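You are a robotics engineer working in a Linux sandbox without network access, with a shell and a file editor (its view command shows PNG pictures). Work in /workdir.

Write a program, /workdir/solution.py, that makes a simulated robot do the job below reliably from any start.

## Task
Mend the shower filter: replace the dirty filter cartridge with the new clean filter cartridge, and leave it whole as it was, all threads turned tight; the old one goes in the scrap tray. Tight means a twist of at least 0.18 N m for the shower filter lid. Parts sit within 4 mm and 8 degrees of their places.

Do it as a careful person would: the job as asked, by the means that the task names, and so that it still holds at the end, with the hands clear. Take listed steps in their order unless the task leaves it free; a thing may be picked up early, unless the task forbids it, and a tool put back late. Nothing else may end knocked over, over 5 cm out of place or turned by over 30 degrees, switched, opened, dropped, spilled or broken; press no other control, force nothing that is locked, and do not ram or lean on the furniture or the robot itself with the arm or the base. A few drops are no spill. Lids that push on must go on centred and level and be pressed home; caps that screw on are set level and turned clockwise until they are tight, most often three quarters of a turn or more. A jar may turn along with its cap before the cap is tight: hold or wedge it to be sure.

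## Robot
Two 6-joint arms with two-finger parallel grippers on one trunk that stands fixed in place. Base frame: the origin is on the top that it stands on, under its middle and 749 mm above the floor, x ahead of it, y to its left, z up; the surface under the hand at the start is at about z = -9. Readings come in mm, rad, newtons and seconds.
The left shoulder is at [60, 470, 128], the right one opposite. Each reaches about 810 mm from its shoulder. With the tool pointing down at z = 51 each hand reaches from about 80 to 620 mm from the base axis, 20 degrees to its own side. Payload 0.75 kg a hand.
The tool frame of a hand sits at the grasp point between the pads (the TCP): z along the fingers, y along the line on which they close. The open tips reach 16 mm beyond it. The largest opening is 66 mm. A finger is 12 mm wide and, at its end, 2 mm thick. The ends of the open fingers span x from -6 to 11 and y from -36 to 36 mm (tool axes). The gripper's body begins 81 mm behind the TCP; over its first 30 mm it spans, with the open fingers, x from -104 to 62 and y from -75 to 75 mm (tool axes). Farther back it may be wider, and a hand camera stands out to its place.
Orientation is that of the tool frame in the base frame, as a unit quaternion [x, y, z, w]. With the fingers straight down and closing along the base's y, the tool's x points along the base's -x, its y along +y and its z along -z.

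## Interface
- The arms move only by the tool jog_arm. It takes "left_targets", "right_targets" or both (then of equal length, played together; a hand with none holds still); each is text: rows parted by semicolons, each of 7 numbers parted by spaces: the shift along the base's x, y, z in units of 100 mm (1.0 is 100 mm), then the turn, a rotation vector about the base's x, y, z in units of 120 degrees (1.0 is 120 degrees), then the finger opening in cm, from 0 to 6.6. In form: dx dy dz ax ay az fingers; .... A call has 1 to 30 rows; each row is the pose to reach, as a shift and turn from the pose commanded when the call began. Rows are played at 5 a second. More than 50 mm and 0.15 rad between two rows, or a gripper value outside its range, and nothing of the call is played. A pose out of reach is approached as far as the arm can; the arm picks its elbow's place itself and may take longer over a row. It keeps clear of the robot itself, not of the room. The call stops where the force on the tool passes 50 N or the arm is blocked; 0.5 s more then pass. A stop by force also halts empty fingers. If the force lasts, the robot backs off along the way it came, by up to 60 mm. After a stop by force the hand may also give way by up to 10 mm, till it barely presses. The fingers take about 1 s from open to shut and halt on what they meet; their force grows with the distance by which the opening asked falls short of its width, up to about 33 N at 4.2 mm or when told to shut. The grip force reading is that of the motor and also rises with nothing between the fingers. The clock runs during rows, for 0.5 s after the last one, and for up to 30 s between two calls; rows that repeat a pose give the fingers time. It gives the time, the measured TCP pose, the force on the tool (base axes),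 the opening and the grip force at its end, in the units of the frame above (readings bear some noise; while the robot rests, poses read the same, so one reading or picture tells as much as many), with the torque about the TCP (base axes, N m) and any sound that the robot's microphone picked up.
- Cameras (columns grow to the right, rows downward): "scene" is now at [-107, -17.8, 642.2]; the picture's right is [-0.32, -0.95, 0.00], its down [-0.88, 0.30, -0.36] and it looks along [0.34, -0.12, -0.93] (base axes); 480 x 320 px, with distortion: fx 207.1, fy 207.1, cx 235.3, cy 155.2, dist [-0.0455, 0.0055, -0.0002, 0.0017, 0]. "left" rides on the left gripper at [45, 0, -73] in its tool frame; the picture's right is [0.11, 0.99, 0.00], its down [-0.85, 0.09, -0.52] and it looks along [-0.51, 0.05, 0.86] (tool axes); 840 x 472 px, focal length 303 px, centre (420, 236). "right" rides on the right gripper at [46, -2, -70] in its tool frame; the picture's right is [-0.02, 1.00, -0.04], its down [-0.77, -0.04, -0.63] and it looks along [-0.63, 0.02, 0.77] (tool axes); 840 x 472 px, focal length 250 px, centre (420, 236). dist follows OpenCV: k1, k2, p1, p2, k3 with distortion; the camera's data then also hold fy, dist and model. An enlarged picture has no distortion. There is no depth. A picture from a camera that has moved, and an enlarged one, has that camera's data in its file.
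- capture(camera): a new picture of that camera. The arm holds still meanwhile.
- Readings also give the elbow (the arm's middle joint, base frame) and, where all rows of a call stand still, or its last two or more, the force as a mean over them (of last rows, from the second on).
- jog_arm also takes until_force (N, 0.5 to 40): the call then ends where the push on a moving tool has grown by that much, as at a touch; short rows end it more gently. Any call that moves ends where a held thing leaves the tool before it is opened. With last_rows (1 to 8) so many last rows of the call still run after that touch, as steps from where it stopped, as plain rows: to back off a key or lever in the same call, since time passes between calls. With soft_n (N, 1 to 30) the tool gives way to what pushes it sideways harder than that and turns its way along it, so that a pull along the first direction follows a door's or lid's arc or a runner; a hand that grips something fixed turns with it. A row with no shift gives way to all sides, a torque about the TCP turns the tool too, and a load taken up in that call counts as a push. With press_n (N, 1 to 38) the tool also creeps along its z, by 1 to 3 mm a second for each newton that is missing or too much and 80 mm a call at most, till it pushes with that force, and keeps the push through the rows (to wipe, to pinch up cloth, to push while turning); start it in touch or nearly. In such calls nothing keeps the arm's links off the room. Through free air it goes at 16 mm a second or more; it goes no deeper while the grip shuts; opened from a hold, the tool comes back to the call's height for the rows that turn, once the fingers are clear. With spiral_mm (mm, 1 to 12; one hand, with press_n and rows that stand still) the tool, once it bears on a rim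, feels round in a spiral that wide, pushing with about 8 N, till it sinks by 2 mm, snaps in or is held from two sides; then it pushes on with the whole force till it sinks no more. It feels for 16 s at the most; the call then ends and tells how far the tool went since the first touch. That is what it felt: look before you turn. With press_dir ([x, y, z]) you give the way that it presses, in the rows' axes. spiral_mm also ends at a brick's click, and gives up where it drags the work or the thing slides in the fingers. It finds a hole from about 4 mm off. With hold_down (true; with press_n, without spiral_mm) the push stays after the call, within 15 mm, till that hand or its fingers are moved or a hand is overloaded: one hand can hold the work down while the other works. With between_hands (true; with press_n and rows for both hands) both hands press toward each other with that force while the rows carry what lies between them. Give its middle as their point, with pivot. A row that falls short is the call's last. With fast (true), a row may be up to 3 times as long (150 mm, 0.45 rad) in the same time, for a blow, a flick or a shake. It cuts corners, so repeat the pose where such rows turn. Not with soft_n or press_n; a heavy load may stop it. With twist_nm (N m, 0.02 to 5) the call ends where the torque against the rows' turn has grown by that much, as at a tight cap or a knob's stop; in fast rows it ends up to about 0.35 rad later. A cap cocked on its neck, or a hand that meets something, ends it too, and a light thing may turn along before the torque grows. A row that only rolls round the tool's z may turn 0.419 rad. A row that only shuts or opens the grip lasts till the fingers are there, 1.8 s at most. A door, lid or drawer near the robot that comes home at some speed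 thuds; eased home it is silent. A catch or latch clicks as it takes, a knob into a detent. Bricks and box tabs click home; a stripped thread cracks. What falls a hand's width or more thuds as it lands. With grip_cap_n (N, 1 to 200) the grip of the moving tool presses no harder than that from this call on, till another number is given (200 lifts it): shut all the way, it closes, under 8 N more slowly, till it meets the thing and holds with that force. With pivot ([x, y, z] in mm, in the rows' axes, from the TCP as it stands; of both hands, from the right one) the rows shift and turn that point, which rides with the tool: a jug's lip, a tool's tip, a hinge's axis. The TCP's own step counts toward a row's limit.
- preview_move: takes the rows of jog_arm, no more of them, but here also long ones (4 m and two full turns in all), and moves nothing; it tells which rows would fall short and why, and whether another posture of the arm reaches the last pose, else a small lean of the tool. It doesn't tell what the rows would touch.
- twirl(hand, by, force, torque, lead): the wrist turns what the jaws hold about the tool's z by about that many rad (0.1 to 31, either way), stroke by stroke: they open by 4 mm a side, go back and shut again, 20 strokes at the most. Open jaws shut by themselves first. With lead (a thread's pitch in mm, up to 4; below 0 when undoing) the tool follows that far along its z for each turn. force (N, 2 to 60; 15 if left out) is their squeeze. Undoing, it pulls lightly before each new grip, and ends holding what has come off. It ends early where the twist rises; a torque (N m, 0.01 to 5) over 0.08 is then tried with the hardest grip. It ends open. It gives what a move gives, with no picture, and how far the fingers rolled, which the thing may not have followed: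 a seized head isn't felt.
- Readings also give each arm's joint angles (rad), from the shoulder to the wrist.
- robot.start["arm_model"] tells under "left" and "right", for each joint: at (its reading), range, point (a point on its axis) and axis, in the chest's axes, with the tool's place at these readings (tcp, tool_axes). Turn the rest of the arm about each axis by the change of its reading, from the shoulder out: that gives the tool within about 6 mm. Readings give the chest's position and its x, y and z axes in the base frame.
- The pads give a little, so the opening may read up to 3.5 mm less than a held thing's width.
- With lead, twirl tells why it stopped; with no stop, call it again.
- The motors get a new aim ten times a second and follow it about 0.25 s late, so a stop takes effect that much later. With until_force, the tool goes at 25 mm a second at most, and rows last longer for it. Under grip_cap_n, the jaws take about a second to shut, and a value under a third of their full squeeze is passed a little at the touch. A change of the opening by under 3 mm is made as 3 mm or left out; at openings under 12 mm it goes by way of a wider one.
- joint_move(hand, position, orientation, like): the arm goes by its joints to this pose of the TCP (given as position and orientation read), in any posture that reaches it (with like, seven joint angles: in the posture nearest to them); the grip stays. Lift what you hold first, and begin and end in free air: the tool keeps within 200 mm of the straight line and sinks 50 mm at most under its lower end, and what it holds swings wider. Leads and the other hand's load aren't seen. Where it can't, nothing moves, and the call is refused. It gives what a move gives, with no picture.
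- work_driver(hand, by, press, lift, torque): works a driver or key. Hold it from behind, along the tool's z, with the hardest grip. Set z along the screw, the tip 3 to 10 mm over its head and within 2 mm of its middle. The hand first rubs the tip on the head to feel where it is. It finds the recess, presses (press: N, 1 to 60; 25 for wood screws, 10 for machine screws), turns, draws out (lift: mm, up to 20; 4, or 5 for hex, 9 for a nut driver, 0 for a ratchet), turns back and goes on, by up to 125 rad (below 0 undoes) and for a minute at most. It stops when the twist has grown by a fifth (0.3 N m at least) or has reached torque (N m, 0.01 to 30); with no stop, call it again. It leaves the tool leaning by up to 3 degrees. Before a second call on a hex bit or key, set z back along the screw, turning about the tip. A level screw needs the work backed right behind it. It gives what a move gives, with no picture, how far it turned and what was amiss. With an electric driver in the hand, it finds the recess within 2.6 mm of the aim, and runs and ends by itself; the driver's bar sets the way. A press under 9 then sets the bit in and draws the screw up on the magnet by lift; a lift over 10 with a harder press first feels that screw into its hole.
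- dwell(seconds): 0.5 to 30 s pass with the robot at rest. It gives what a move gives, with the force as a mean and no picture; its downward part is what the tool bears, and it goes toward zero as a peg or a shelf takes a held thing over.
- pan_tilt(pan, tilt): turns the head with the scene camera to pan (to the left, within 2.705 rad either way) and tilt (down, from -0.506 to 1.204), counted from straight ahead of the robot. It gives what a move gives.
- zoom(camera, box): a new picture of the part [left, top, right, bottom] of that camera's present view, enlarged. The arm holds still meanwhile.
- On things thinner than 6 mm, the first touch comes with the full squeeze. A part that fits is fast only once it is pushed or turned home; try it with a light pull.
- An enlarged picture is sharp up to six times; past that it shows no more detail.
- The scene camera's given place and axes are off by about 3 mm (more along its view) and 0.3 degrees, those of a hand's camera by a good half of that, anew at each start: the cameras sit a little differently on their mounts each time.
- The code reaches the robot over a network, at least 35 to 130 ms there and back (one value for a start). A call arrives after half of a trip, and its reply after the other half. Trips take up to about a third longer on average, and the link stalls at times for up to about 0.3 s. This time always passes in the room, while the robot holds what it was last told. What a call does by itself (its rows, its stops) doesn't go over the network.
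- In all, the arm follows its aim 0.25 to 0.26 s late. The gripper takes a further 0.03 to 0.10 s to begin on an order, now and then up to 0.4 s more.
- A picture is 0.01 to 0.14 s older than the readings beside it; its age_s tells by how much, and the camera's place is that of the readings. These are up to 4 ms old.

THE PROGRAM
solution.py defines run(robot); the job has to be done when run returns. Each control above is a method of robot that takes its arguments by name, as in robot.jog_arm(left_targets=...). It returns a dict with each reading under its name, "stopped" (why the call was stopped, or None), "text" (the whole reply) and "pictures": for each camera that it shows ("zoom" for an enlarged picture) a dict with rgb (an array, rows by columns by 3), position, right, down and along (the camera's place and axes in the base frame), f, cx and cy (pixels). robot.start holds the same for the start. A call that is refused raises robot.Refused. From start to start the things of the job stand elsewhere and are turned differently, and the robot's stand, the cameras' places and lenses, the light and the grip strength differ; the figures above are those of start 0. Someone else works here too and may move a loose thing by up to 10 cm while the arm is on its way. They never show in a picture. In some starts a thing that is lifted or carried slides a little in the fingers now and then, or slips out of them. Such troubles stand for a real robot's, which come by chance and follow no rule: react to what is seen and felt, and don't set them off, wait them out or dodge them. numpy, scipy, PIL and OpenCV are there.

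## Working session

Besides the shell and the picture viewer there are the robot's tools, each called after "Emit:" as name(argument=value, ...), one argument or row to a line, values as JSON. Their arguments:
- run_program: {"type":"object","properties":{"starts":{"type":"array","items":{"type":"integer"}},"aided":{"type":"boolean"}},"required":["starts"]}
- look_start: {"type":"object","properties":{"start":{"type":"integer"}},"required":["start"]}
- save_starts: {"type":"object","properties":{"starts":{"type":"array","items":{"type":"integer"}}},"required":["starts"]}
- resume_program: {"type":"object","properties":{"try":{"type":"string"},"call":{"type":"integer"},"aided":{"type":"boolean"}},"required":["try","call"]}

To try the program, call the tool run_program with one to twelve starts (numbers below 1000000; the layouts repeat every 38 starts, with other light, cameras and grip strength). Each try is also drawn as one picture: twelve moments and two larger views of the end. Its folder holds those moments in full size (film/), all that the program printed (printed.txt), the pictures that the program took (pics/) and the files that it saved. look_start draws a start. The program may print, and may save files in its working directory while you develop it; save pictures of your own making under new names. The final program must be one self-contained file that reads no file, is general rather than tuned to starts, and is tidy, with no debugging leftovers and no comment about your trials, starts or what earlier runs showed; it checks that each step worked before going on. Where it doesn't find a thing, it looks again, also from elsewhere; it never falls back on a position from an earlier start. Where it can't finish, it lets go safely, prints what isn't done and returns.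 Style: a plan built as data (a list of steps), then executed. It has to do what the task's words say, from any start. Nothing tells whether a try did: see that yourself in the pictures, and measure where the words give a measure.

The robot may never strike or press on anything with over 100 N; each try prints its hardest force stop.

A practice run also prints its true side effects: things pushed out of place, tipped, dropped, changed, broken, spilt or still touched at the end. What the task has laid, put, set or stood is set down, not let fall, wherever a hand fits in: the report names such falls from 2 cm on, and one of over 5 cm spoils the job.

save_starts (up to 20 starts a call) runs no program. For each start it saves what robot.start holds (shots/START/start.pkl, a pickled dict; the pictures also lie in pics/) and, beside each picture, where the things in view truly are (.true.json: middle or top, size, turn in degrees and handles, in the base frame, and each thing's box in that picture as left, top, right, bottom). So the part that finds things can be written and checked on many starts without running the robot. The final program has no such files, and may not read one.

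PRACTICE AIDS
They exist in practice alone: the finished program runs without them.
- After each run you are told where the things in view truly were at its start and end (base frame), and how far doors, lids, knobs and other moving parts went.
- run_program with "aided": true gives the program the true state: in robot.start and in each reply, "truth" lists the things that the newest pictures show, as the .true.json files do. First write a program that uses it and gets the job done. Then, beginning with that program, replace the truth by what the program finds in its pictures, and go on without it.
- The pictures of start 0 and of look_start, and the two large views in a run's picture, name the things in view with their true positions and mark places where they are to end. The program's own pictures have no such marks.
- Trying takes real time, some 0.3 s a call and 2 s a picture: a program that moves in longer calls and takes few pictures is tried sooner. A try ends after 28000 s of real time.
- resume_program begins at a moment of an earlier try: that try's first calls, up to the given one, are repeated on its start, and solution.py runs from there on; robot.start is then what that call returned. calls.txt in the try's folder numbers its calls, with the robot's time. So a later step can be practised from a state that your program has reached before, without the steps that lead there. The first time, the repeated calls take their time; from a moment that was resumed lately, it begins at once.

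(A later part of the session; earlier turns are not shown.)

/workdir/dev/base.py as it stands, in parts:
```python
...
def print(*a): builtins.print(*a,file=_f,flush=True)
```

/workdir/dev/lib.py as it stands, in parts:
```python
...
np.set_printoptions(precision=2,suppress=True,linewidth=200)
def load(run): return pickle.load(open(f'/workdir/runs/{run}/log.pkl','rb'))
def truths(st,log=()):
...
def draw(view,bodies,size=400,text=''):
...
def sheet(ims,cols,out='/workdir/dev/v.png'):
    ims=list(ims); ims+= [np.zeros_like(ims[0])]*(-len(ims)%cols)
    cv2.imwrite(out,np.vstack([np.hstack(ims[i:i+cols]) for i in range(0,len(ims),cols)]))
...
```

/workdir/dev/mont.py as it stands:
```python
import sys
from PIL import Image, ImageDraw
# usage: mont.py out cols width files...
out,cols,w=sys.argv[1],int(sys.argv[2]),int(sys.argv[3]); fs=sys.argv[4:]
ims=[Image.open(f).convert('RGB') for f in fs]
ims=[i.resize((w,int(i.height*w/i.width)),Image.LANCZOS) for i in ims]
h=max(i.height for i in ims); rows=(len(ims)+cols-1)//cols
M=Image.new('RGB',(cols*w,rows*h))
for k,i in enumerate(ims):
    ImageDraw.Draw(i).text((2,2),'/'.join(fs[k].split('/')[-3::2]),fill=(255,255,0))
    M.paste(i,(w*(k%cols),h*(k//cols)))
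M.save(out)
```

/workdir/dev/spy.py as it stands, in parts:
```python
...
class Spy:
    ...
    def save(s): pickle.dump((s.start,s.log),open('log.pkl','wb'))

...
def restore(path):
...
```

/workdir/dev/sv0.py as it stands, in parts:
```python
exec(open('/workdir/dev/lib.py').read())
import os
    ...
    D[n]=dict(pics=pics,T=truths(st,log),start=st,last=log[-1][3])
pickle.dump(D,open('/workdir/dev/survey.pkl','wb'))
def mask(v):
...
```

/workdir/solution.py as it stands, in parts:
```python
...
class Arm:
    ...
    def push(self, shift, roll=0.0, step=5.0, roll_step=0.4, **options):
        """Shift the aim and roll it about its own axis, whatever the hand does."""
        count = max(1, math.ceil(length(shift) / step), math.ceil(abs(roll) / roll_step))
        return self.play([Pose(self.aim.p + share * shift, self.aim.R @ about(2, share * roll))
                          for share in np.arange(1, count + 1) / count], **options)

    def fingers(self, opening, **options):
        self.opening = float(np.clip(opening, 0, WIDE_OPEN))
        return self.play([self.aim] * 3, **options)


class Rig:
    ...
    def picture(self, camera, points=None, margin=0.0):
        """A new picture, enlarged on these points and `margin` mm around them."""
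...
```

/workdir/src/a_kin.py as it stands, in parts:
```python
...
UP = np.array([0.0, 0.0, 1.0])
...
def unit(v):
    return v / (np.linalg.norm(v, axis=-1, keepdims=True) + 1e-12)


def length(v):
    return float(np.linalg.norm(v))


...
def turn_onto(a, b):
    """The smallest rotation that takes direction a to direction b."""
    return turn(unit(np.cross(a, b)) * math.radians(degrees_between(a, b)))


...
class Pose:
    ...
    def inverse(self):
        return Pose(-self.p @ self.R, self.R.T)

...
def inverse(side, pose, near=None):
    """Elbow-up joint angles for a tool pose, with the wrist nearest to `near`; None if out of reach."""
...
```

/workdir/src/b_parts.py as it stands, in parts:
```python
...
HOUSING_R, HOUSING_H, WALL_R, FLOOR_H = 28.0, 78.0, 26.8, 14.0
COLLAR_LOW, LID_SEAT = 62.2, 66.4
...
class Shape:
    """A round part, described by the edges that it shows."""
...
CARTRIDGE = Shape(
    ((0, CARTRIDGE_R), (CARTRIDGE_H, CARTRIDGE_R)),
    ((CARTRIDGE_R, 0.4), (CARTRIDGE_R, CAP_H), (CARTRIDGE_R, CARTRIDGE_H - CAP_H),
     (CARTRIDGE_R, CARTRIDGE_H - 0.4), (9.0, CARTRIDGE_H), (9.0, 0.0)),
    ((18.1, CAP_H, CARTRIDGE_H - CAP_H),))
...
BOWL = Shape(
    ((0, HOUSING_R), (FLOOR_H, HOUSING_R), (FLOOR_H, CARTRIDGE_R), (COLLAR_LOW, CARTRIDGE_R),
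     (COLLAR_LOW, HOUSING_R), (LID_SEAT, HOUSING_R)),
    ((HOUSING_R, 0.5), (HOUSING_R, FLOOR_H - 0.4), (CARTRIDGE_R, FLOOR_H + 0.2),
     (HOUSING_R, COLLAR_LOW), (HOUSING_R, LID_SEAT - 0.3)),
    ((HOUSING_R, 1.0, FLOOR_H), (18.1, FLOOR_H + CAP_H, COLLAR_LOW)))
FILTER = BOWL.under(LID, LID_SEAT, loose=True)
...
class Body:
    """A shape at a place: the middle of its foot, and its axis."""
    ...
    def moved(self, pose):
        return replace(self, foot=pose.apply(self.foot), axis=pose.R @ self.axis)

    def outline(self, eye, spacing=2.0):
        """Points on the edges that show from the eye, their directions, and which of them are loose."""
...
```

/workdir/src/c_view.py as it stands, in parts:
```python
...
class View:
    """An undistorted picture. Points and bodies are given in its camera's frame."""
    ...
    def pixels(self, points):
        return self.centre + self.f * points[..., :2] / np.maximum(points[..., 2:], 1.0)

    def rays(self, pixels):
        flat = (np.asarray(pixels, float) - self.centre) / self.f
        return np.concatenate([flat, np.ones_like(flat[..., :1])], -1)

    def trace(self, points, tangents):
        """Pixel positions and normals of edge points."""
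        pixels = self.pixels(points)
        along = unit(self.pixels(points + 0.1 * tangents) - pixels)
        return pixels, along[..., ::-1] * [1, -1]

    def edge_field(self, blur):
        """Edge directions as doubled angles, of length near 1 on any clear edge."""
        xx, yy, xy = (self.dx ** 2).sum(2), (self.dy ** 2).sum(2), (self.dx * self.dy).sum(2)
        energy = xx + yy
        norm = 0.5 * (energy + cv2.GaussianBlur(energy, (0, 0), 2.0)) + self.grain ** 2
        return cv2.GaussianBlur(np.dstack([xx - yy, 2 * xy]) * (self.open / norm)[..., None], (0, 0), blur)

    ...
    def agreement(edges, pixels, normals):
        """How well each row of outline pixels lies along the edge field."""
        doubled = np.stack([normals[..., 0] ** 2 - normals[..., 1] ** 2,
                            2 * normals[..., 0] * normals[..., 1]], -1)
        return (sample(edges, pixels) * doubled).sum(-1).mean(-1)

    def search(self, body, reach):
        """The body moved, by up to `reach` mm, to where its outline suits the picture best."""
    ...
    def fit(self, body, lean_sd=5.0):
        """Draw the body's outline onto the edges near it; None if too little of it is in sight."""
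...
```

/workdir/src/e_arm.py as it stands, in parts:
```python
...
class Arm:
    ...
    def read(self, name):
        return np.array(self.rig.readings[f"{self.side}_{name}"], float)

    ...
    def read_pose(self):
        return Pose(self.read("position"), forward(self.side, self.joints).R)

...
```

View /workdir/dev/v.png

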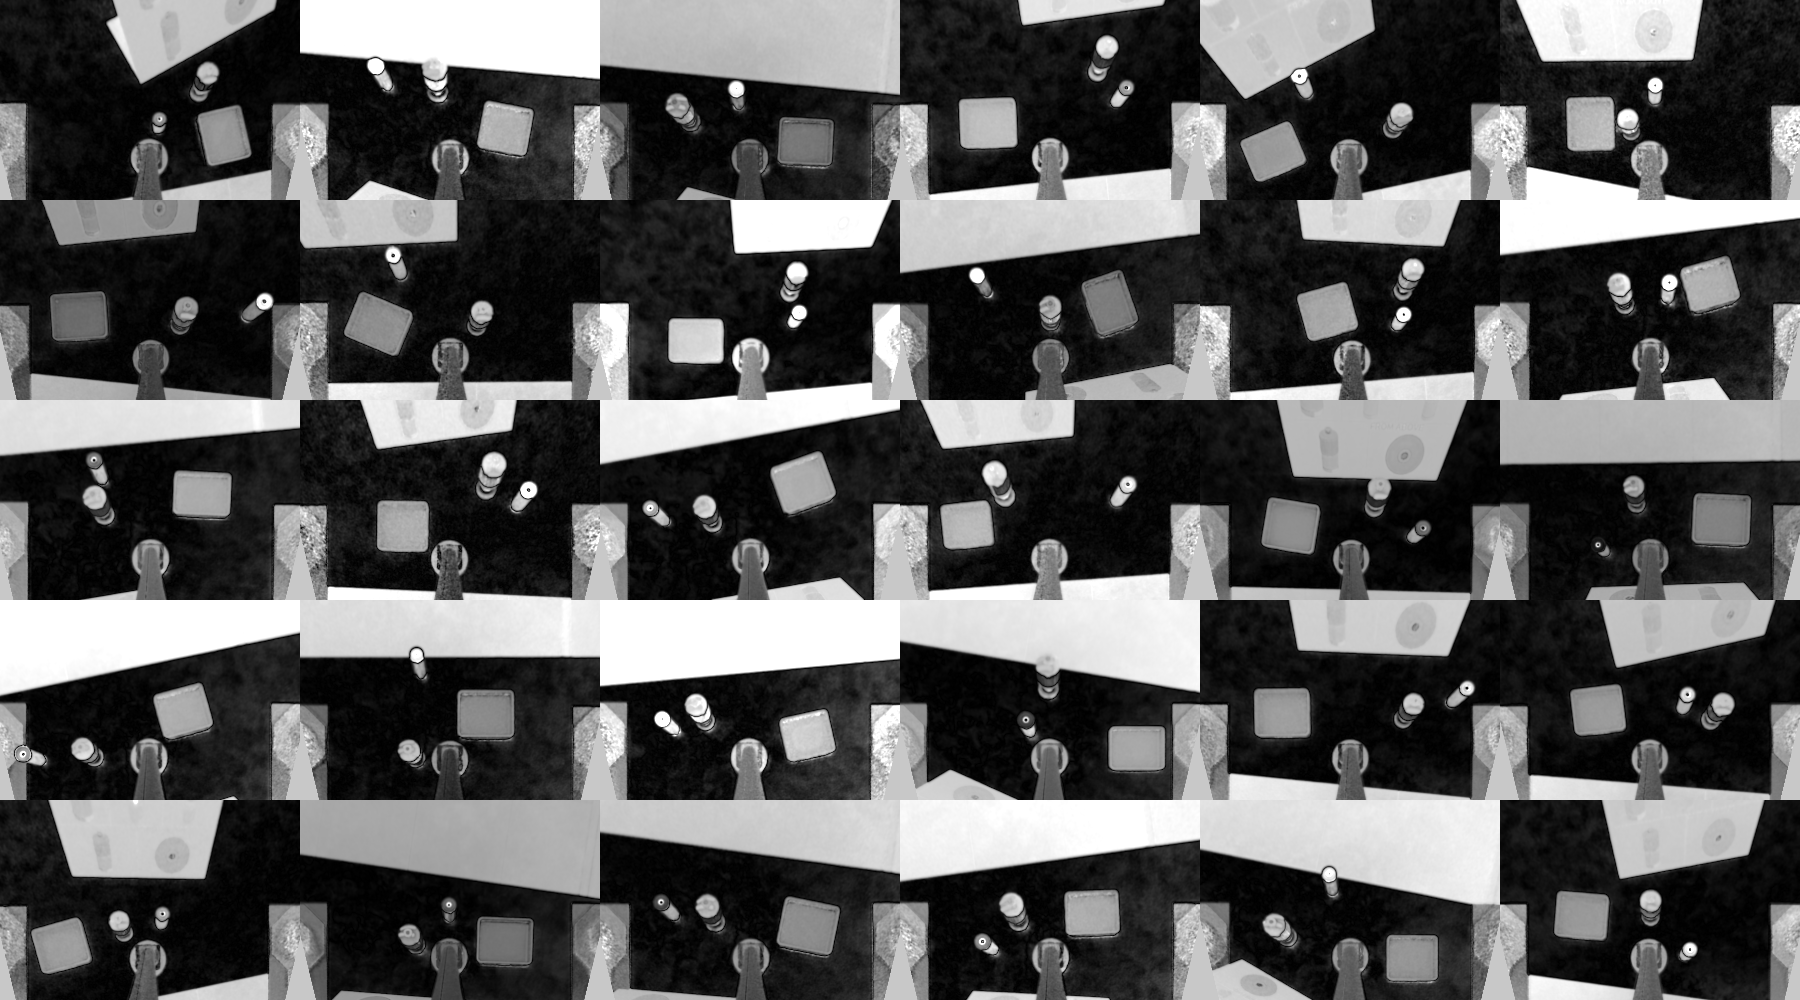

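```bash
cd /workdir && cat > dev/sv1.py <<'E'
exec(open('/workdir/dev/lib.py').read())
import time
D=pickle.load(open('/workdir/dev/survey.pkl','rb'))
def scan(v,cam,bodies,cells,cell,step):
    edges=v.edge_field(1.0); line=np.arange(-cell/2,cell/2,step)
    sh=np.stack(np.meshgrid(line,line,[0]),-1).reshape(-1,3); out=[]
    for c in cells:
        best=[]
        for b in bodies:
            b=replace(b,foot=b.foot+c); pts,tan,_=b.moved(cam.inverse()).outline(np.zeros(3),4.0)
            sc=v.agreement(edges,v.pixels(pts+(sh@cam.R)[:,None]),v.trace(pts,tan)[1])
            best.append((sc.max(),replace(b,foot=b.foot+sh[sc.argmax()])))
        out.append(max(best,key=lambda x:x[0]))
    return sorted(out,key=lambda x:-x[0])
for n in sorted(D):
    d=D[n]; v=View(d['pics'][1],'scene'); T=d['T']; t=time.time(); o=f'{n} '
    cells=[np.array([x,y,0.]) for x in range(-60,400,45) for y in range(-360,361,45)]
    for shape,name in ((FILTER,'housing'),(CARTRIDGE,'clean')):
        r=scan(v,v.read_pose,[Body(shape,UP*-5,UP,s) for s in (.94,1,1.06)],cells,45,3.)
        tr=np.array(T[name]['centre'][:2])
        good=[x for x in r if length(x[1].foot[:2]-tr)<12]; bad=[x for x in r if length(x[1].foot[:2]-tr)>=12]
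        o+=' | %.2f e%.0f vs %.2f at %s'%(good[0][0] if good else 0,length(good[0][1].foot[:2]-tr) if good else -1,bad[0][0],bad[0][1].foot[:2].round())
    print(o,'%.1fs'%(time.time()-t))
E
python3 dev/sv1.py
```

```text
0  | 0.57 e3 vs 0.34 at [-64. -50.] | 0.68 e4 vs 0.38 at [310. -58.] 2.7s
1  | 0.54 e6 vs 0.38 at [178.  34.] | 0.72 e5 vs 0.29 at [236. 202.] 2.7s
2  | 0.46 e4 vs 0.37 at [ 94. 164.] | 0.75 e1 vs 0.35 at [ 88. 158.] 2.7s
3  | 0.63 e6 vs 0.31 at [ 58. 118.] | 0.70 e6 vs 0.30 at [-26.  26.] 2.7s
4  | 0.59 e2 vs 0.50 at [278. 236.] | 0.81 e5 vs 0.38 at [ 100. -122.] 2.7s
5  | 0.58 e5 vs 0.31 at [346. 206.] | 0.76 e4 vs 0.42 at [86. 50.] 2.7s
6  | 0.61 e2 vs 0.36 at [ 80. 146.] | 0.72 e3 vs 0.48 at [ 142. -298.] 2.6s
7  | 0.55 e7 vs 0.26 at [392. 316.] | 0.76 e7 vs 0.30 at [106. -70.] 2.8s
8  | 0.57 e1 vs 0.38 at [ 26. 112.] | 0.74 e3 vs 0.39 at [374. -62.] 2.7s
9  | 0.51 e5 vs 0.31 at [  94. -152.] | 0.82 e4 vs 0.32 at [ -40. -308.] 2.8s
10  | 0.57 e8 vs 0.42 at [394.  28.] | 0.71 e6 vs 0.38 at [410.  26.] 2.8s
11  | 0.54 e5 vs 0.30 at [176. -56.] | 0.67 e4 vs 0.30 at [134.  64.] 2.8s
12  | 0.58 e2 vs 0.27 at [140. -94.] | 0.76 e3 vs 0.33 at [104. 118.] 2.9s
13  | 0.62 e2 vs 0.35 at [382. 118.] | 0.67 e2 vs 0.45 at [398. 118.] 3.0s
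14  | 0.52 e4 vs 0.36 at [ 94. 104.] | 0.79 e4 vs 0.39 at [88. 98.] 2.9s
15  | 0.62 e3 vs 0.35 at [166. 124.] | 0.72 e4 vs 0.42 at [ 188. -202.] 2.9s
16  | 0.61 e4 vs 0.41 at [292.  56.] | 0.77 e4 vs 0.35 at [280.  50.] 2.9s
17  | 0.54 e6 vs 0.31 at [ 16. 128.] | 0.67 e3 vs 0.41 at [  2. 112.] 2.9s
18  | 0.55 e5 vs 0.30 at [ 82. -56.] | 0.79 e5 vs 0.35 at [  4. 338.] 2.9s
19  | 0.61 e4 vs 0.34 at [ 16. 112.] | 0.72 e4 vs 0.32 at [ 4. 98.] 2.9s
20  | 0.52 e7 vs 0.32 at [ 80. 214.] | 0.78 e7 vs 0.54 at [ 98. 230.] 2.9s
21  | 0.57 e6 vs 0.36 at [184.   4.] | 0.73 e5 vs 0.31 at [98. 62.] 3.0s
22  | 0.66 e4 vs 0.49 at [376.  38.] | 0.76 e2 vs 0.33 at [ 136. -166.] 2.7s
25  | 0.65 e5 vs 0.39 at [356.  -4.] | 0.84 e6 vs 0.37 at [ 136. -194.] 2.9s
27  | 0.57 e8 vs 0.33 at [-76. -44.] | 0.74 e9 vs 0.41 at [82. 74.] 2.8s
28  | 0.54 e7 vs 0.29 at [ 10. -98.] | 0.78 e8 vs 0.35 at [88. -2.] 2.7s
29  | 0.51 e1 vs 0.37 at [94. 98.] | 0.76 e5 vs 0.35 at [100. 196.] 2.7s
31  | 0.54 e5 vs 0.37 at [ 26. 164.] | 0.78 e4 vs 0.45 at [ 14. 148.] 2.8s
34  | 0.51 e7 vs 0.35 at [-80. 238.] | 0.73 e6 vs 0.32 at [ 50. 166.] 2.7s
36  | 0.67 e8 vs 0.34 at [ 76. 148.] | 0.77 e4 vs 0.39 at [134.  -8.] 2.7s
```

```bash
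cd /workdir && ls runs/01[3-9]_start1/pics/*.png | sed 's/runs.//;s/_start1.pics//' | tr '\n' ' '; python3 dev/mont.py dev/v.png 4 480 $(ls runs/01[45]_start1/pics/*.png | grep -v 000_ | head -16)
```

```text
013/033_right.png 013/037_right.png 013/038_left.png 014/123_right.png 014/128_right.png 014/132_right.png 014/133_left.png 014/135_left.png 014/136_right.png 014/137_zoom.png 014/149_left.png 014/152_zoom.png 014/154_zoom.png 014/157_zoom.png 015/158_zoom.png 015/170_left.png 015/171_zoom.png 015/179_right.png 015/181_right.png 015/183_right.png 015/184_left.png 015/185_zoom.png 015/188_zoom.png 015/198_right.png 015/207_right.png 016/287_right.png 017/238_right.png 017/240_right.png 017/251_right.png 017/262_right.png 017/272_right.png 017/283_right.png 018/238_right.png 019/248_right.png 
```

View /workdir/dev/v.png

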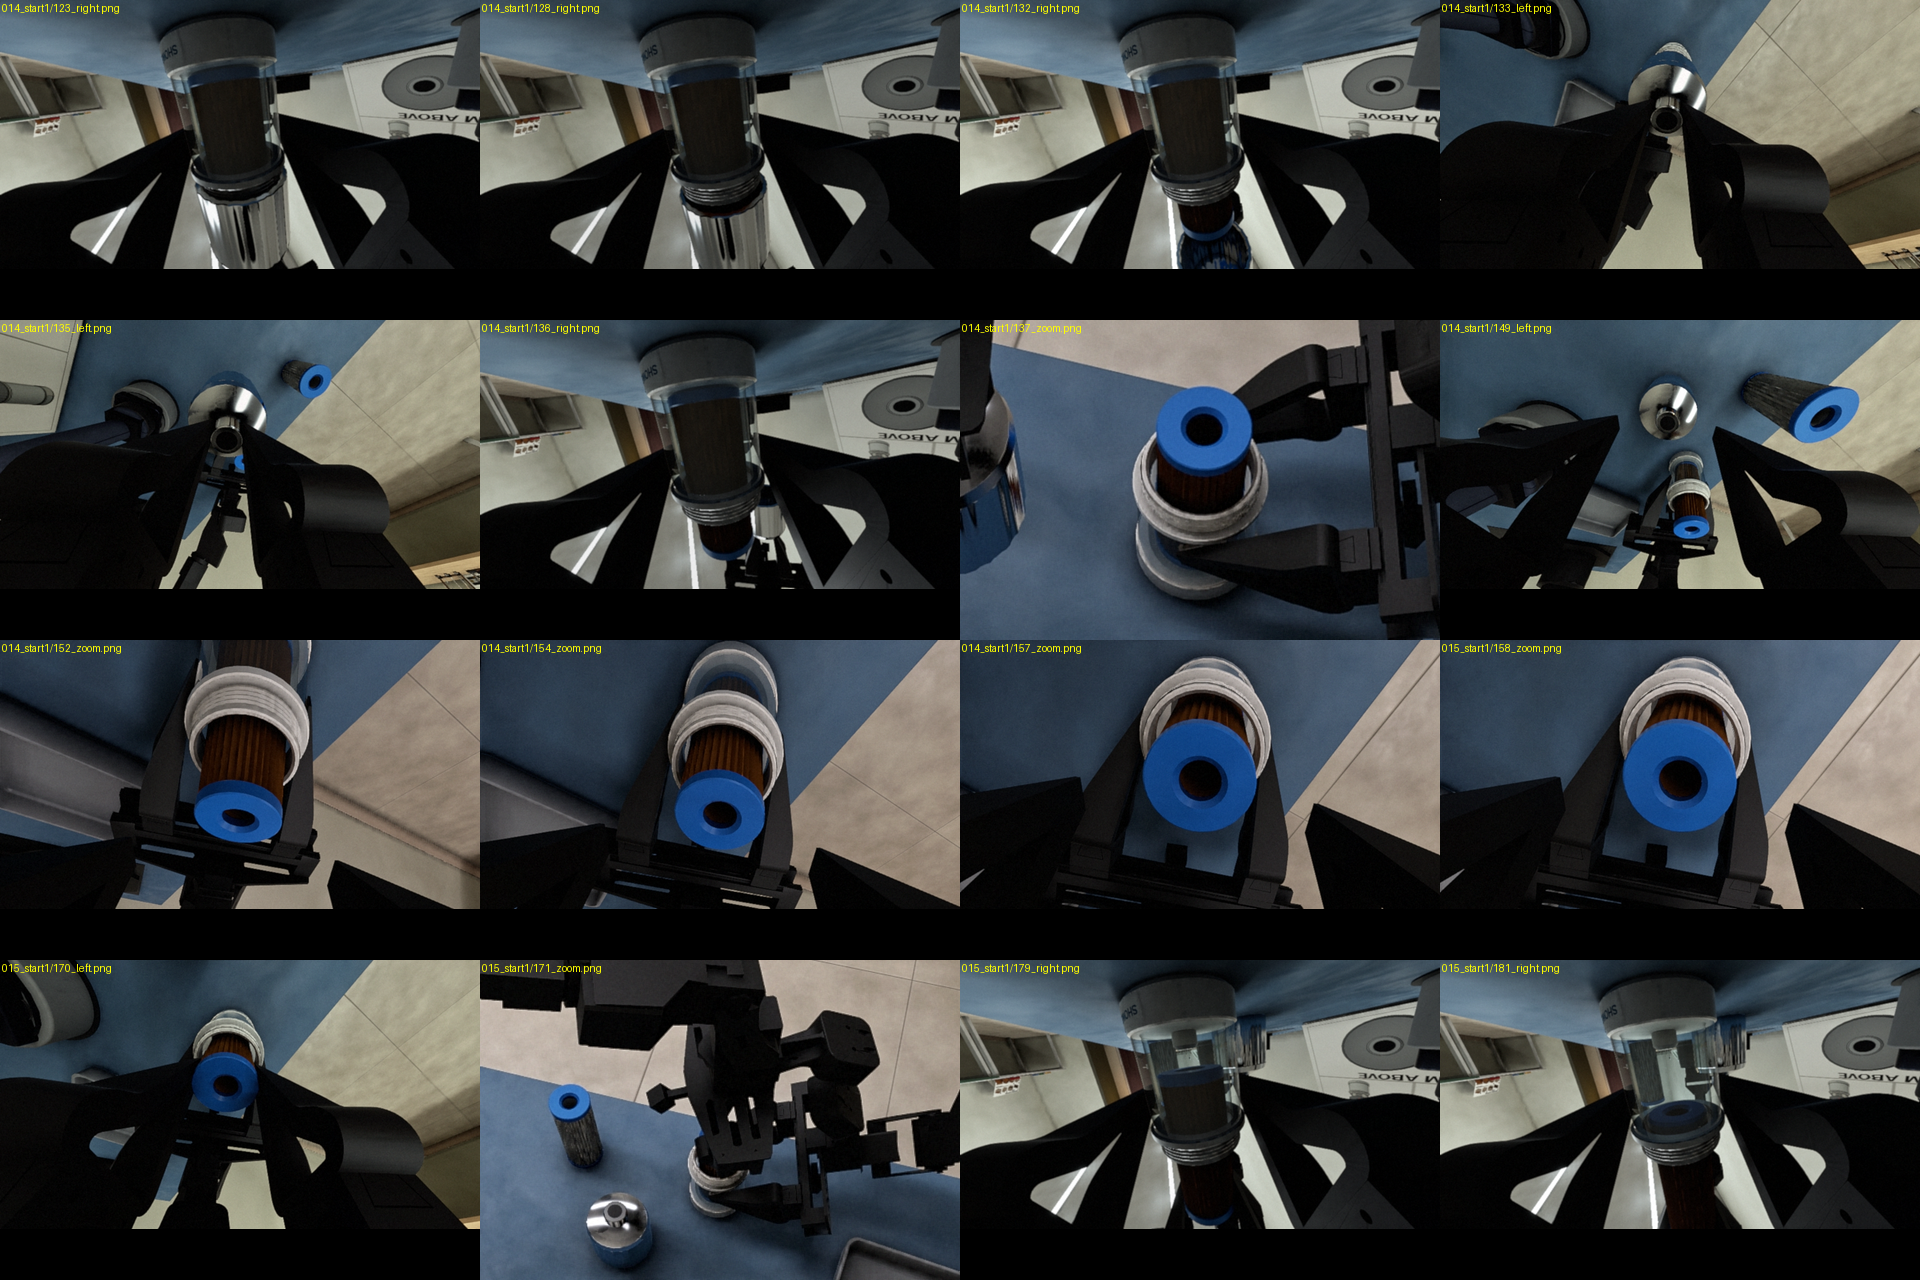

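```bash
cd /workdir && cat > dev/nk.py <<'E'
exec(open('/workdir/dev/lib.py').read())
from PIL import Image
def pic(f):
    p=json.load(open(f+'.json')); p['rgb']=np.array(Image.open(f+'.png').convert('RGB')); return p
NR,BR=24.4,22.4
HOUSING=Shape(((0,HOUSING_R),(FLOOR_H,HOUSING_R),(FLOOR_H,0),(COLLAR_LOW,0),(COLLAR_LOW,HOUSING_R),(LID_SEAT,HOUSING_R),(LID_SEAT,NR),(78,NR)),
  ((HOUSING_R,.5),(HOUSING_R,FLOOR_H-.4),(HOUSING_R,COLLAR_LOW),(HOUSING_R,LID_SEAT-.3),(NR,78),(BR,78)),((HOUSING_R,1,FLOOR_H),))
LOADED=Shape(BOWL.profile+((LID_SEAT,NR),(78,NR),(78,18.5),(109,18.5)),HOUSING.circles+((18.5,109-4.8),(18.5,108.6),(9,109)),HOUSING.walls+((18.1,78,104),))
ims=[]
for f,sh,px,d in (('014_start1/pics/137_zoom',LOADED,(238,178),660),('014_start1/pics/152_zoom',LOADED,(432,105),0),('014_start1/pics/154_zoom',LOADED,(432,150),0),('014_start1/pics/157_zoom',LOADED,(432,140),0),('014_start1/pics/136_right',LOADED,(408,260),0),('015_start1/pics/185_zoom',HOUSING,(236,195),675),('015_start1/pics/188_zoom',HOUSING,(236,195),675)):
    v=View(pic('/workdir/runs/'+f),'x'); b=Body(sh,np.array([200,39,-1.]),UP,1.07).moved(v.read_pose.inverse())
    b=b.moved(Pose(np.zeros(3),turn_onto(unit(b.middle),unit(v.rays(px)))))
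    ft=v.fit(v.search(b,14)); ft=v.fit(ft.body); b=ft.body
    e=v.edge_field(.6); o=[]
    for z in (77,78,79):
        rs=np.arange(20,27,.2); sc=[]
        for r in rs:
            p,t,_=replace(b,shape=Shape(((0,18.5),(109,18.5)),((r,z),),())).outline(np.zeros(3),1); sc.append(v.agreement(e,v.trace(p,t)[0][None],v.trace(p,t)[1])[0])
        sc=np.array(sc); o.append([(round(float(rs[i]),1),round(float(sc[i]),2)) for i in range(1,len(rs)-1) if sc[i]>max(sc[i-1],sc[i+1],.4)])
    print(f,round(ft.quality,2),o); ims.append(draw(v,[b],450))
sheet(ims,4)
E
python3 dev/nk.py
```

```text
014_start1/pics/137_zoom 0.67 [[(22.4, 1.07), (24.2, 0.87)], [(22.4, 1.12), (24.4, 0.83)], [(22.6, 1.03), (24.8, 0.74)]]
014_start1/pics/152_zoom 0.37 [[(21.4, 0.82), (22.6, 0.56), (23.8, 0.75), (25.2, 0.5), (25.8, 0.61)], [(22.2, 0.95), (23.4, 0.51), (24.6, 0.82)], [(23.0, 0.83), (24.4, 0.54), (25.4, 0.78)]]
014_start1/pics/154_zoom 0.55 [[(22.4, 0.92), (24.4, 0.87), (25.4, 0.56)], [(22.6, 0.99), (24.0, 0.58), (24.6, 0.87), (26.0, 0.51)], [(23.0, 0.88), (24.2, 0.57), (25.0, 0.69), (26.2, 0.48)]]
014_start1/pics/157_zoom 0.66 [[(21.2, 0.7), (22.4, 1.11), (24.2, 1.01), (24.8, 0.76), (25.6, 0.45)], [(21.4, 0.71), (22.6, 1.15), (24.2, 0.94), (25.0, 0.69), (25.8, 0.43)], [(21.4, 0.63), (22.6, 1.11), (24.4, 0.85), (25.0, 0.65)]]
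014_start1/pics/136_right 0.57 [[], [(24.2, 0.4)], [(23.4, 0.42)]]
015_start1/pics/185_zoom 0.56 [[(22.2, 0.61), (24.0, 0.88)], [(22.2, 0.6), (24.2, 0.92)], [(22.2, 0.6), (24.6, 0.88)]]
015_start1/pics/188_zoom 0.09 [[], [], []]
```

View /workdir/dev/v.png

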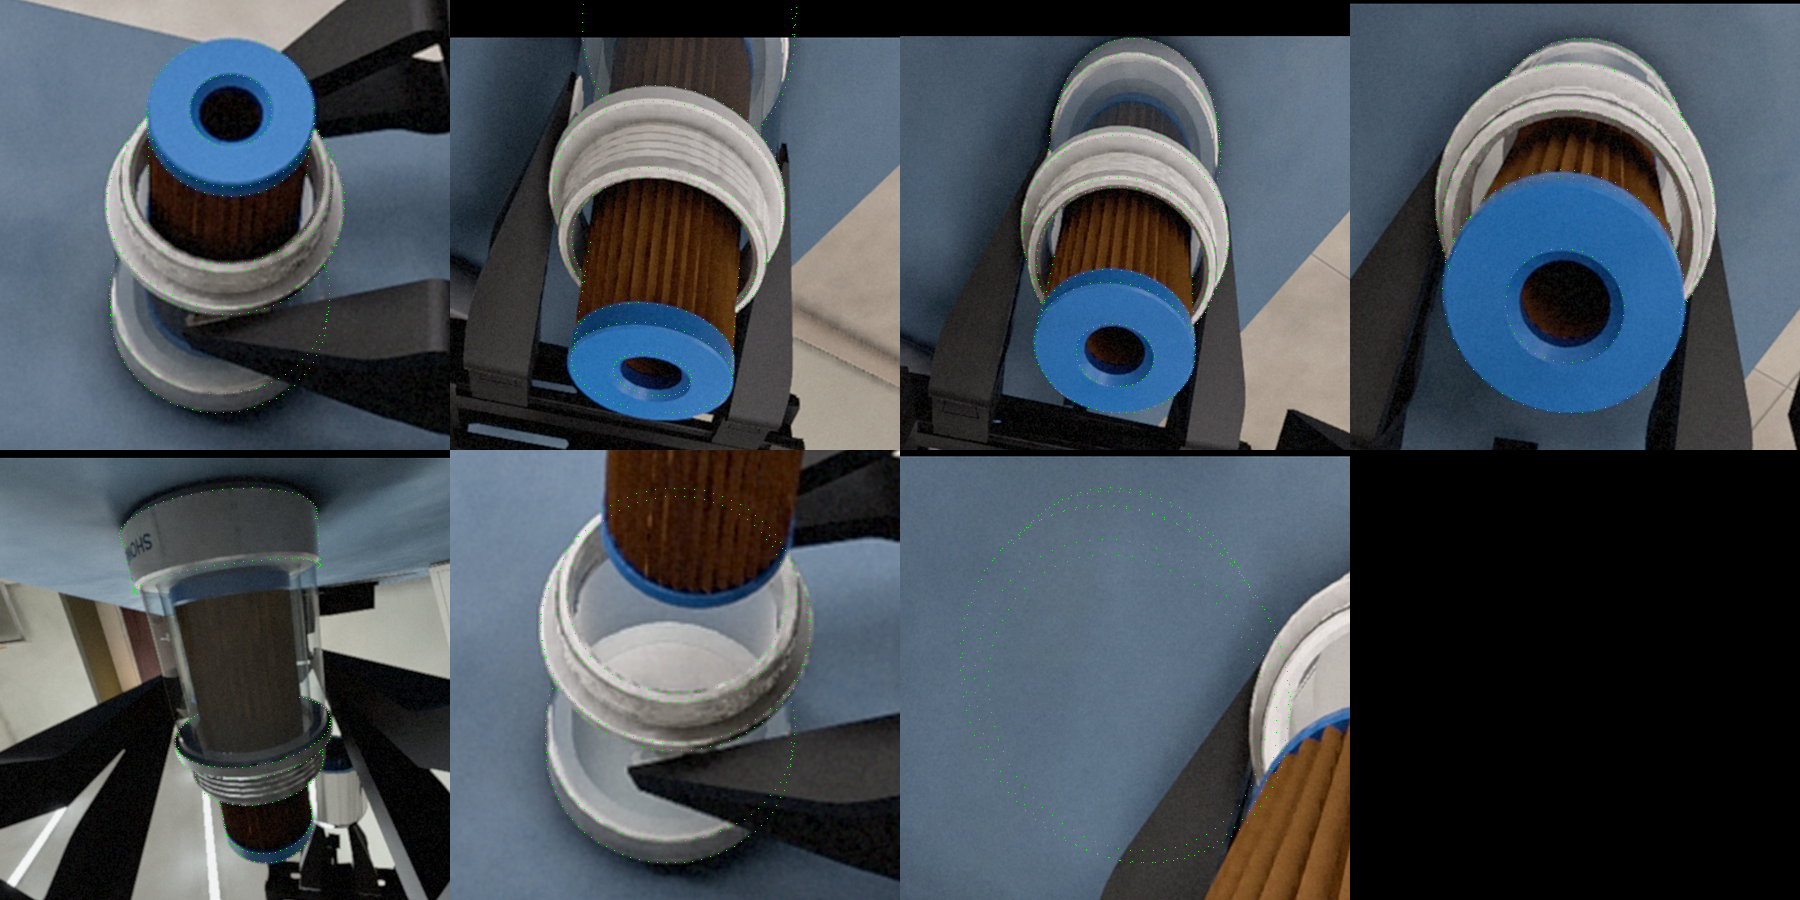

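```bash
cd /workdir && for r in 016 017 018 019; do echo == $r; tail -4 runs/${r}_start1/out.txt | cut -c1-220; tail -1 runs/${r}_start1/calls.txt | cut -c1-100; done; grep -n "lid" runs/017_start1/out.txt | sed -n '12,40p' | cut -c1-200
```

```text
== 016
67 jog_a  L n2 d(-3.8 -2.1 2.4) r1 -> (206.1 45.7 171.9) q6 -0.03 F(2 -5 -2) Tz 0.04 w19.5 g33 | lid 201,38,133 y77 t1
68 jog_a  L n9 d(0.0 0.0 -25.0) r0 -> (207.3 43.1 160.5) q6 -0.03 F(4 -10 8) Tz 0.11 w19.5 g33 | housi 199,39,42 y77 t3 | lid 202,35,122 y77 t2 | dirty 200,40,67 y78 t2
69 jog_a  L n4 d(0.0 0.0 -10.0) r0 -> (207.5 43.2 160.2) q6 -0.03 F(2 -4 15) Tz 0.07 w19.5 g33 | housi 200,39,42 y77 t2 | lid 203,34,122 y77 t3 | dirty 200,39,67 y78 t1
70 captu camera=right
245 304.4 s capture
== 017
65 captu camera=right
66 jog_a  L n3 d(0.0 0.0 0.0) r0 -> (179.0 42.7 147.0) q6 -2.71 F(-4 -1 -2) Tz -0.02 w39.0 g0 {'stops so far': '1, the hardest at 50 N'} | housi 208,39,48 y83 t27 | lid 203,72,114 y140 t27 | dirty 206,53,69 y75 t31
67 jog_a  L n14 d(0.0 0.0 0.0) r51 -> (191.3 47.2 146.6) q6 2.66 F(5 -12 0) Tz -0.08 w40.0 g0 {'stops so far': '1, the hardest at 50 N'} | housi 206,38,49 y81 t37 | lid 198,81,107 y126 t37 | dirty 203,56,67 y73 t40
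68 jog_a  L n3 d(0.0 0.0 0.0) r0 -> (191.7 47.1 146.7) q6 2.67 F(3 -12 2) Tz -0.14 w0.0 g26 {'stops so far': '1, the hardest at 50 N'}
243 326.6 s jog_arm
== 018
21 jog_a  L n2 d(0.1 -0.2 -2.4) r0 -> (205.6 44.4 163.5) q6 -0.02 F(-3 8 -2) Tz 0.04 w19.5 g33 | lid 200,39,125 y83 t0
22 jog_a  L n2 d(0.1 -0.2 -2.4) r0 -> (205.6 44.5 160.3) q6 -0.02 F(-3 11 -5) Tz 0.03 w19.5 g33 | lid 200,39,122 y83 t1
23 jog_a  R n1 d(0.0 0.0 0.0) r0 -> (187.8 38.0 47.1) q6 -2.71 F(-2 -6 7) Tz 0.07 w54.4 g32 | lid 200,39,121 y83 t1
24 captu camera=right
199 244.8 s capture
== 019
30 jog_a  L n1 d(0.0 0.0 -5.0) r0 -> (208.7 44.6 159.9) q6 -0.03 F(5 -11 4) Tz -0.06 w19.5 g34 | lid 203,39,121 y84 t1
31 jog_a  L n1 d(0.0 0.0 -5.0) r0 -> (208.7 44.6 159.8) q6 -0.03 F(4 -9 8) Tz -0.03 w19.5 g33
32 jog_a  R n1 d(0.0 0.0 0.0) r0 -> (188.0 38.7 47.2) q6 -2.71 F(-4 -7 8) Tz 0.10 w54.4 g32
33 captu camera=right
208 255.3 s capture
21:21 jog_a  L n2 d(0.0 0.0 -4.0) r0 -> (208.1 45.7 160.4) q6 -0.03 F(2 -4 6) Tz 0.04 w19.5 g33 | lid 203,41,121 y84 t1
22:22 jog_a press_n=8 spiral_mm=5 L n3 d(0.0 0.0 0.0) r0 -> (201.0 52.8 154.6) q6 -0.02 F(-2 5 7) Tz 0.14 w19.5 g33 {'the left tool went since the first touch': [-7.7, 7.8, -5.2]} | housi 199,40,43 y7
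33:24 jog_a  L n7 d(0.0 0.0 0.0) r154 -> (201.5 53.0 153.8) q6 -2.70 F(-3 6 5) Tz 0.10 w19.5 g33 | housi 199,40,43 y77 t3 | lid 198,44,115 y-73 t3 | dirty 199,41,67 y78 t3
34:25 captu camera=right | housi 199,40,42 y77 t3 | lid 198,44,115 y-74 t3
35:26 jog_a  L n3 d(0.0 0.0 0.0) r0 -> (206.2 55.9 152.8) q6 -2.71 F(1 3 6) Tz 0.10 w39.4 g0 | housi 198,40,42 y78 t2 | lid 197,41,114 y-75 t2 | dirty 198,40,66 y79 t2
36:27 jog_a  L n14 d(0.0 0.0 0.0) r51 -> (199.0 51.6 153.9) q6 2.67 F(-2 2 5) Tz -0.19 w39.7 g1 | housi 202,40,43 y83 t3 | lid 203,59,114 y161 t20 | dirty 202,45,68 y86 t8
37:28 jog_a  L n3 d(0.0 0.0 0.0) r0 -> (203.3 52.3 155.4) q6 2.68 F(0 -1 9) Tz -0.08 w0.0 g26 | housi 201,41,43 y83 t4 | lid 198,60,114 y162 t21 | dirty 201,45,68 y82 t8
38:29 jog_a  L n3 d(0.0 0.0 -0.3) r52 -> (201.7 53.0 155.3) q6 1.81 F(0 -3 10) Tz 0.12 w0.0 g26 | housi 202,40,42 y83 t3 | lid 200,59,114 y157 t20 | dirty 201,45,68 y81 t8
39:30 jog_a  L n3 d(0.0 0.0 -0.3) r52 -> (201.3 53.5 154.7) q6 0.91 F(2 -6 16) Tz 0.17 w0.0 g26 | lid 201,58,114 y157 t20 | dirty 202,44,67 y81 t7
41:32 jog_a  L n3 d(0.0 0.0 -0.3) r52 -> (194.9 52.2 153.8) q6 -0.90 F(-2 -2 11) Tz 0.13 w0.0 g26 | housi 204,39,42 y83 t1 | lid 204,55,113 y152 t18 | dirty 204,43,67 y81 t6
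42:33 jog_a  L n3 d(0.0 0.0 -0.3) r52 -> (192.9 55.2 153.8) q6 -1.80 F(-8 12 10) Tz 0.15 w0.0 g25 | housi 204,39,41 y84 t0 | lid 206,53,113 y151 t17 | dirty 204,42,67 y81 t5
43:34 jog_a  L n3 d(0.0 0.0 -0.3) r52 -> (195.9 51.4 155.9) q6 -2.71 F(-3 1 12) Tz 0.06 w0.0 g26 | housi 204,39,41 y84 t1 | lid 209,43,117 y141 t6 | dirty 205,39,66 y81 t1
45:36 jog_a  L n3 d(0.0 0.0 0.0) r0 -> (192.7 49.6 157.2) q6 -2.71 F(0 -2 0) Tz 0.06 w40.0 g0 STOP stopped in row 1 (left hand): the force on the tool passed its limit at 50 N (the readings are from a
46:37 jog_a  L n14 d(0.0 0.0 0.0) r51 -> (186.4 42.7 157.1) q6 2.65 F(2 -14 5) Tz -0.24 w39.7 g0 {'stops so far': '1, the hardest at 50 N'} | housi 206,40,43 y82 t5 | lid 206,46,117 y145 t5 | dirty 20
47:38 jog_a  L n3 d(0.0 0.0 0.0) r0 -> (198.0 46.9 157.2) q6 2.66 F(5 -12 4) Tz -0.15 w0.0 g26 {'stops so far': '1, the hardest at 50 N'} | housi 204,41,44 y83 t8 | lid 201,51,117 y137 t9 | dirty 203,
48:39 jog_a  L n3 d(0.0 0.0 -0.3) r52 -> (192.9 52.1 157.0) q6 1.78 F(-5 10 -3) Tz 0.09 w0.0 g26 {'stops so far': '1, the hardest at 50 N'} | housi 204,41,44 y83 t9 | lid 202,51,117 y134 t9 | dirty 20
49:40 jog_a  L n3 d(0.0 0.0 -0.3) r52 -> (191.1 52.2 157.5) q6 0.90 F(-4 12 -3) Tz 0.14 w0.0 g26 {'stops so far': '1, the hardest at 50 N'} | housi 204,41,44 y83 t8 | lid 202,51,117 y134 t8 | dirty 20
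50:41 jog_a  L n3 d(0.0 0.0 -0.3) r52 -> (194.7 48.8 156.2) q6 0.02 F(2 -5 3) Tz 0.08 w0.0 g26 {'stops so far': '1, the hardest at 50 N'} | housi 204,40,44 y83 t8 | lid 203,51,117 y134 t8
51:42 jog_a  L n3 d(0.0 0.0 -0.3) r52 -> (189.5 48.5 154.4) q6 -0.87 F(0 -11 5) Tz 0.12 w0.0 g26 {'stops so far': '1, the hardest at 50 N'} | housi 206,40,44 y83 t7 | lid 205,48,117 y133 t7 | dirty 20
52:43 jog_a  L n3 d(0.0 0.0 -0.3) r52 -> (188.8 48.5 154.9) q6 -1.78 F(2 -9 5) Tz 0.13 w0.0 g26 {'stops so far': '1, the hardest at 50 N'} | housi 207,39,43 y83 t6 | lid 207,46,117 y142 t6 | dirty 207
53:44 jog_a  L n3 d(0.0 0.0 -0.3) r52 -> (192.1 50.2 155.4) q6 -2.70 F(-0 -1 0) Tz 0.07 w0.0 g26 {'stops so far': '1, the hardest at 50 N'} | housi 207,39,43 y83 t5 | lid 207,46,117 y144 t5 | dirty 20
55:46 jog_a  L n3 d(0.0 0.0 0.0) r0 -> (185.9 46.6 162.0) q6 -2.72 F(-2 -1 6) Tz 0.04 w39.7 g0 {'stops so far': '1, the hardest at 50 N'} | housi 208,38,43 y84 t4 | lid 211,50,119 y144 t14 | dirty 208
56:47 jog_a  L n14 d(0.0 0.0 0.0) r51 -> (191.5 45.6 153.5) q6 2.66 F(3 -13 3) Tz -0.13 w40.0 g0 {'stops so far': '1, the hardest at 50 N'} | housi 206,39,43 y84 t6 | lid 205,60,114 y153 t23 | dirty 2
57:48 jog_a  L n3 d(0.0 0.0 0.0) r0 -> (190.4 46.4 153.2) q6 2.67 F(3 -8 2) Tz -0.01 w0.0 g25 {'stops so far': '1, the hardest at 50 N'} | lid 205,60,114 y154 t23 | dirty 206,45,68 y83 t10
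61:52 jog_a  L n3 d(0.0 0.0 -0.3) r52 -> (193.6 47.6 154.4) q6 -0.87 F(1 -9 7) Tz 0.11 w0.0 g25 {'stops so far': '1, the hardest at 50 N'} | housi 206,39,43 y84 t5 | lid 205,59,114 y157 t22
62:53 jog_a  L n3 d(0.0 0.0 -0.3) r52 -> (190.0 46.7 155.5) q6 -1.78 F(0 -8 6) Tz 0.09 w0.0 g25 {'stops so far': '1, the hardest at 50 N'} | housi 206,38,43 y84 t5 | lid 206,55,117 y153 t15 | dirty 20
63:54 jog_a  L n3 d(0.0 0.0 -0.3) r52 -> (192.3 47.8 155.1) q6 -2.71 F(1 -5 3) Tz 0.03 w0.0 g26 {'stops so far': '1, the hardest at 50 N'} | housi 207,39,43 y86 t2 | lid 208,42,117 y147 t2 | dirty 207
65:56 jog_a  L n3 d(0.0 0.0 0.0) r0 -> (179.4 42.7 156.3) q6 -2.71 F(-4 -4 3) Tz 0.01 w39.0 g0 {'stops so far': '1, the hardest at 50 N'} | housi 209,39,44 y85 t6 | lid 210,47,117 y144 t6 | dirty 209,
66:57 jog_a  L n14 d(0.0 0.0 0.0) r51 -> (192.9 47.1 147.9) q6 2.66 F(4 -12 1) Tz -0.11 w40.0 g0 {'stops so far': '1, the hardest at 50 N'} | housi 202,40,48 y84 t23 | lid 196,68,116 y131 t23 | dirty 
```

```bash
cd /workdir && tail -1 runs/013_start1/calls.txt; tail -3 runs/013_start1/out.txt | cut -c1-200; ls runs/01[123]_start1/*.pkl; tail -1 runs/012_start1/calls.txt; tail -3 runs/012_start1/out.txt | cut -c1-200
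```

```text
30 43.5 s capture
7 jog_a  L n11 d(0.0 0.0 55.0) r0 -> (199.5 245.7 315.3) q6 -2.97 F(-3 6 -8) Tz 0.05 w0.0 g26
8 captu camera=right
9 captu camera=left
runs/011_start1/log.pkl
runs/011_start1/state.pkl
runs/012_start1/log.pkl
runs/012_start1/state.pkl
runs/013_start1/log.pkl
98 135.9 s capture
19 jog_a  L n5 d(0.0 0.0 0.6) r103 -> (205.1 45.6 155.4) q6 0.90 F(-1 5 0) Tz -0.16 w19.5 g33 | lid 199,40,116 y136 t1
20 jog_a  L n5 d(0.0 0.0 0.6) r103 -> (204.5 45.6 155.2) q6 2.69 F(-2 8 1) Tz -0.08 w19.5 g33 | lid 199,39,116 y-122 t0
21 captu camera=right | lid 199,39,116 y-121 t0
```

```bash
cd /workdir && tail -1 runs/011_start1/calls.txt; grep -E "lid" runs/011_start1/out.txt | cut -c1-200 | sed -n '1,6p;$p'
cat > dev/exp7.py <<'E'
def run(robot):
    robot=Spy(robot)
    try: main(robot)
    finally: robot.save()
def main(robot):
    rig,sf,sc=restore('/workdir/runs/011_start1/state.pkl'); rig.robot=robot; L,R=rig.arms['left'],rig.arms['right']; cal=rig.calibration
    rig.picture('right'); R.push(-UP*5); L.push(-UP*7)
    big=0
    for k in range(4):
        for i in range(6 if k<2 else 27):
            a=.9 if k<2 else .2
            r=L.push(-UP*a/6.283*2,a)
            if abs(r['left_wrist_torque'][2])>.25: big+=1
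            if big>9: break
        if big>9: break
        L.fingers(44); L.push(0*UP,-5.4); L.fingers(0); rig.picture('right')
    L.fingers(44); rig.picture('right'); L.fingers(0)
    for i in range(8): L.push(0*UP,-.05)
E
cat src/[a-e]_*.py dev/spy.py dev/exp7.py > solution.py
```

```text
77 100.7 s capture
35 jog_a  R n3 d(0.0 0.0 0.0) r0 -> (187.4 35.2 47.3) q6 -2.68 F(-0 -0 0) Tz 0.02 w54.7 g32 | housi 201,39,41 y75 t0 | lid 201,39,109 y-173 t0 | dirty 201,39,65 y75 t0
59 jog_a  L n3 d(0.0 0.0 0.0) r0 -> (206.1 44.1 147.6) q6 -2.70 F(2 -3 4) Tz 0.03 w19.5 g34 | lid 201,38,109 y-173 t0
60 jog_a  L n5 d(0.0 0.0 0.6) r103 -> (206.5 44.6 148.2) q6 -0.92 F(1 -0 6) Tz -0.14 w19.5 g33 | lid 201,38,109 y-71 t0
61 jog_a  L n5 d(0.0 0.0 0.6) r103 -> (206.0 44.7 148.5) q6 0.89 F(2 -4 5) Tz -0.15 w19.5 g34 | lid 201,39,110 y33 t0
62 jog_a  L n5 d(0.0 0.0 0.6) r103 -> (206.4 44.5 149.2) q6 2.68 F(3 -4 4) Tz -0.13 w19.5 g33 | lid 201,39,110 y136 t0
67 jog_a  L n5 d(0.0 0.0 0.6) r103 -> (205.8 44.3 149.7) q6 -0.90 F(-1 5 0) Tz -0.17 w19.5 g33 | housi 201,39,41 y75 t0 | lid 201,39,111 y-122 t0
76 jog_a  L n5 d(0.0 0.0 0.6) r103 -> (206.1 46.3 152.6) q6 2.69 F(1 2 5) Tz -0.17 w19.5 g33 | lid 201,39,114 y33 t0
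```

Emit:
resume_program(
  try="011_start1",
  call=77,
  aided=true,
)

```text
start 1: the program ran to its end; ended at 198 s after 96 calls; force stops 0; side effects: sf body is still touched; sf lid is still touched; picture: runs/024_start1/film.png
truly, at the start (base frame, mm): shower filter housing middle [200.0, 39.0, 41.0], turned 75.0 degrees; clean filter cartridge middle [222.0, 189.0, 50.0], turned 126.0 degrees; shower filter lid middle [200.0, 39.0, 108.0], turned -173.0 degrees; dirty filter cartridge middle [200.0, 39.0, 65.0], turned 75.0 degrees; scrap tray top [88.0, -157.0, 3.0], turned 80.0 degrees; scrap tray middle [88.0, -157.0, 13.0], turned 80.0 degrees
truly, at the end (base frame, mm): shower filter housing middle [202.0, 39.0, 41.0], turned 79.0 degrees; clean filter cartridge middle [222.0, 189.0, 50.0], turned 126.0 degrees; shower filter lid middle [201.0, 40.0, 114.0], turned -80.0 degrees; dirty filter cartridge middle [202.0, 39.0, 66.0], turned 79.0 degrees; scrap tray top [88.0, -157.0, 3.0], turned 80.0 degrees; scrap tray middle [88.0, -157.0, 13.0], turned 80.0 degrees; leaflet middle [-220.0, 69.0, 132.0], turned 72.0 degrees
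```

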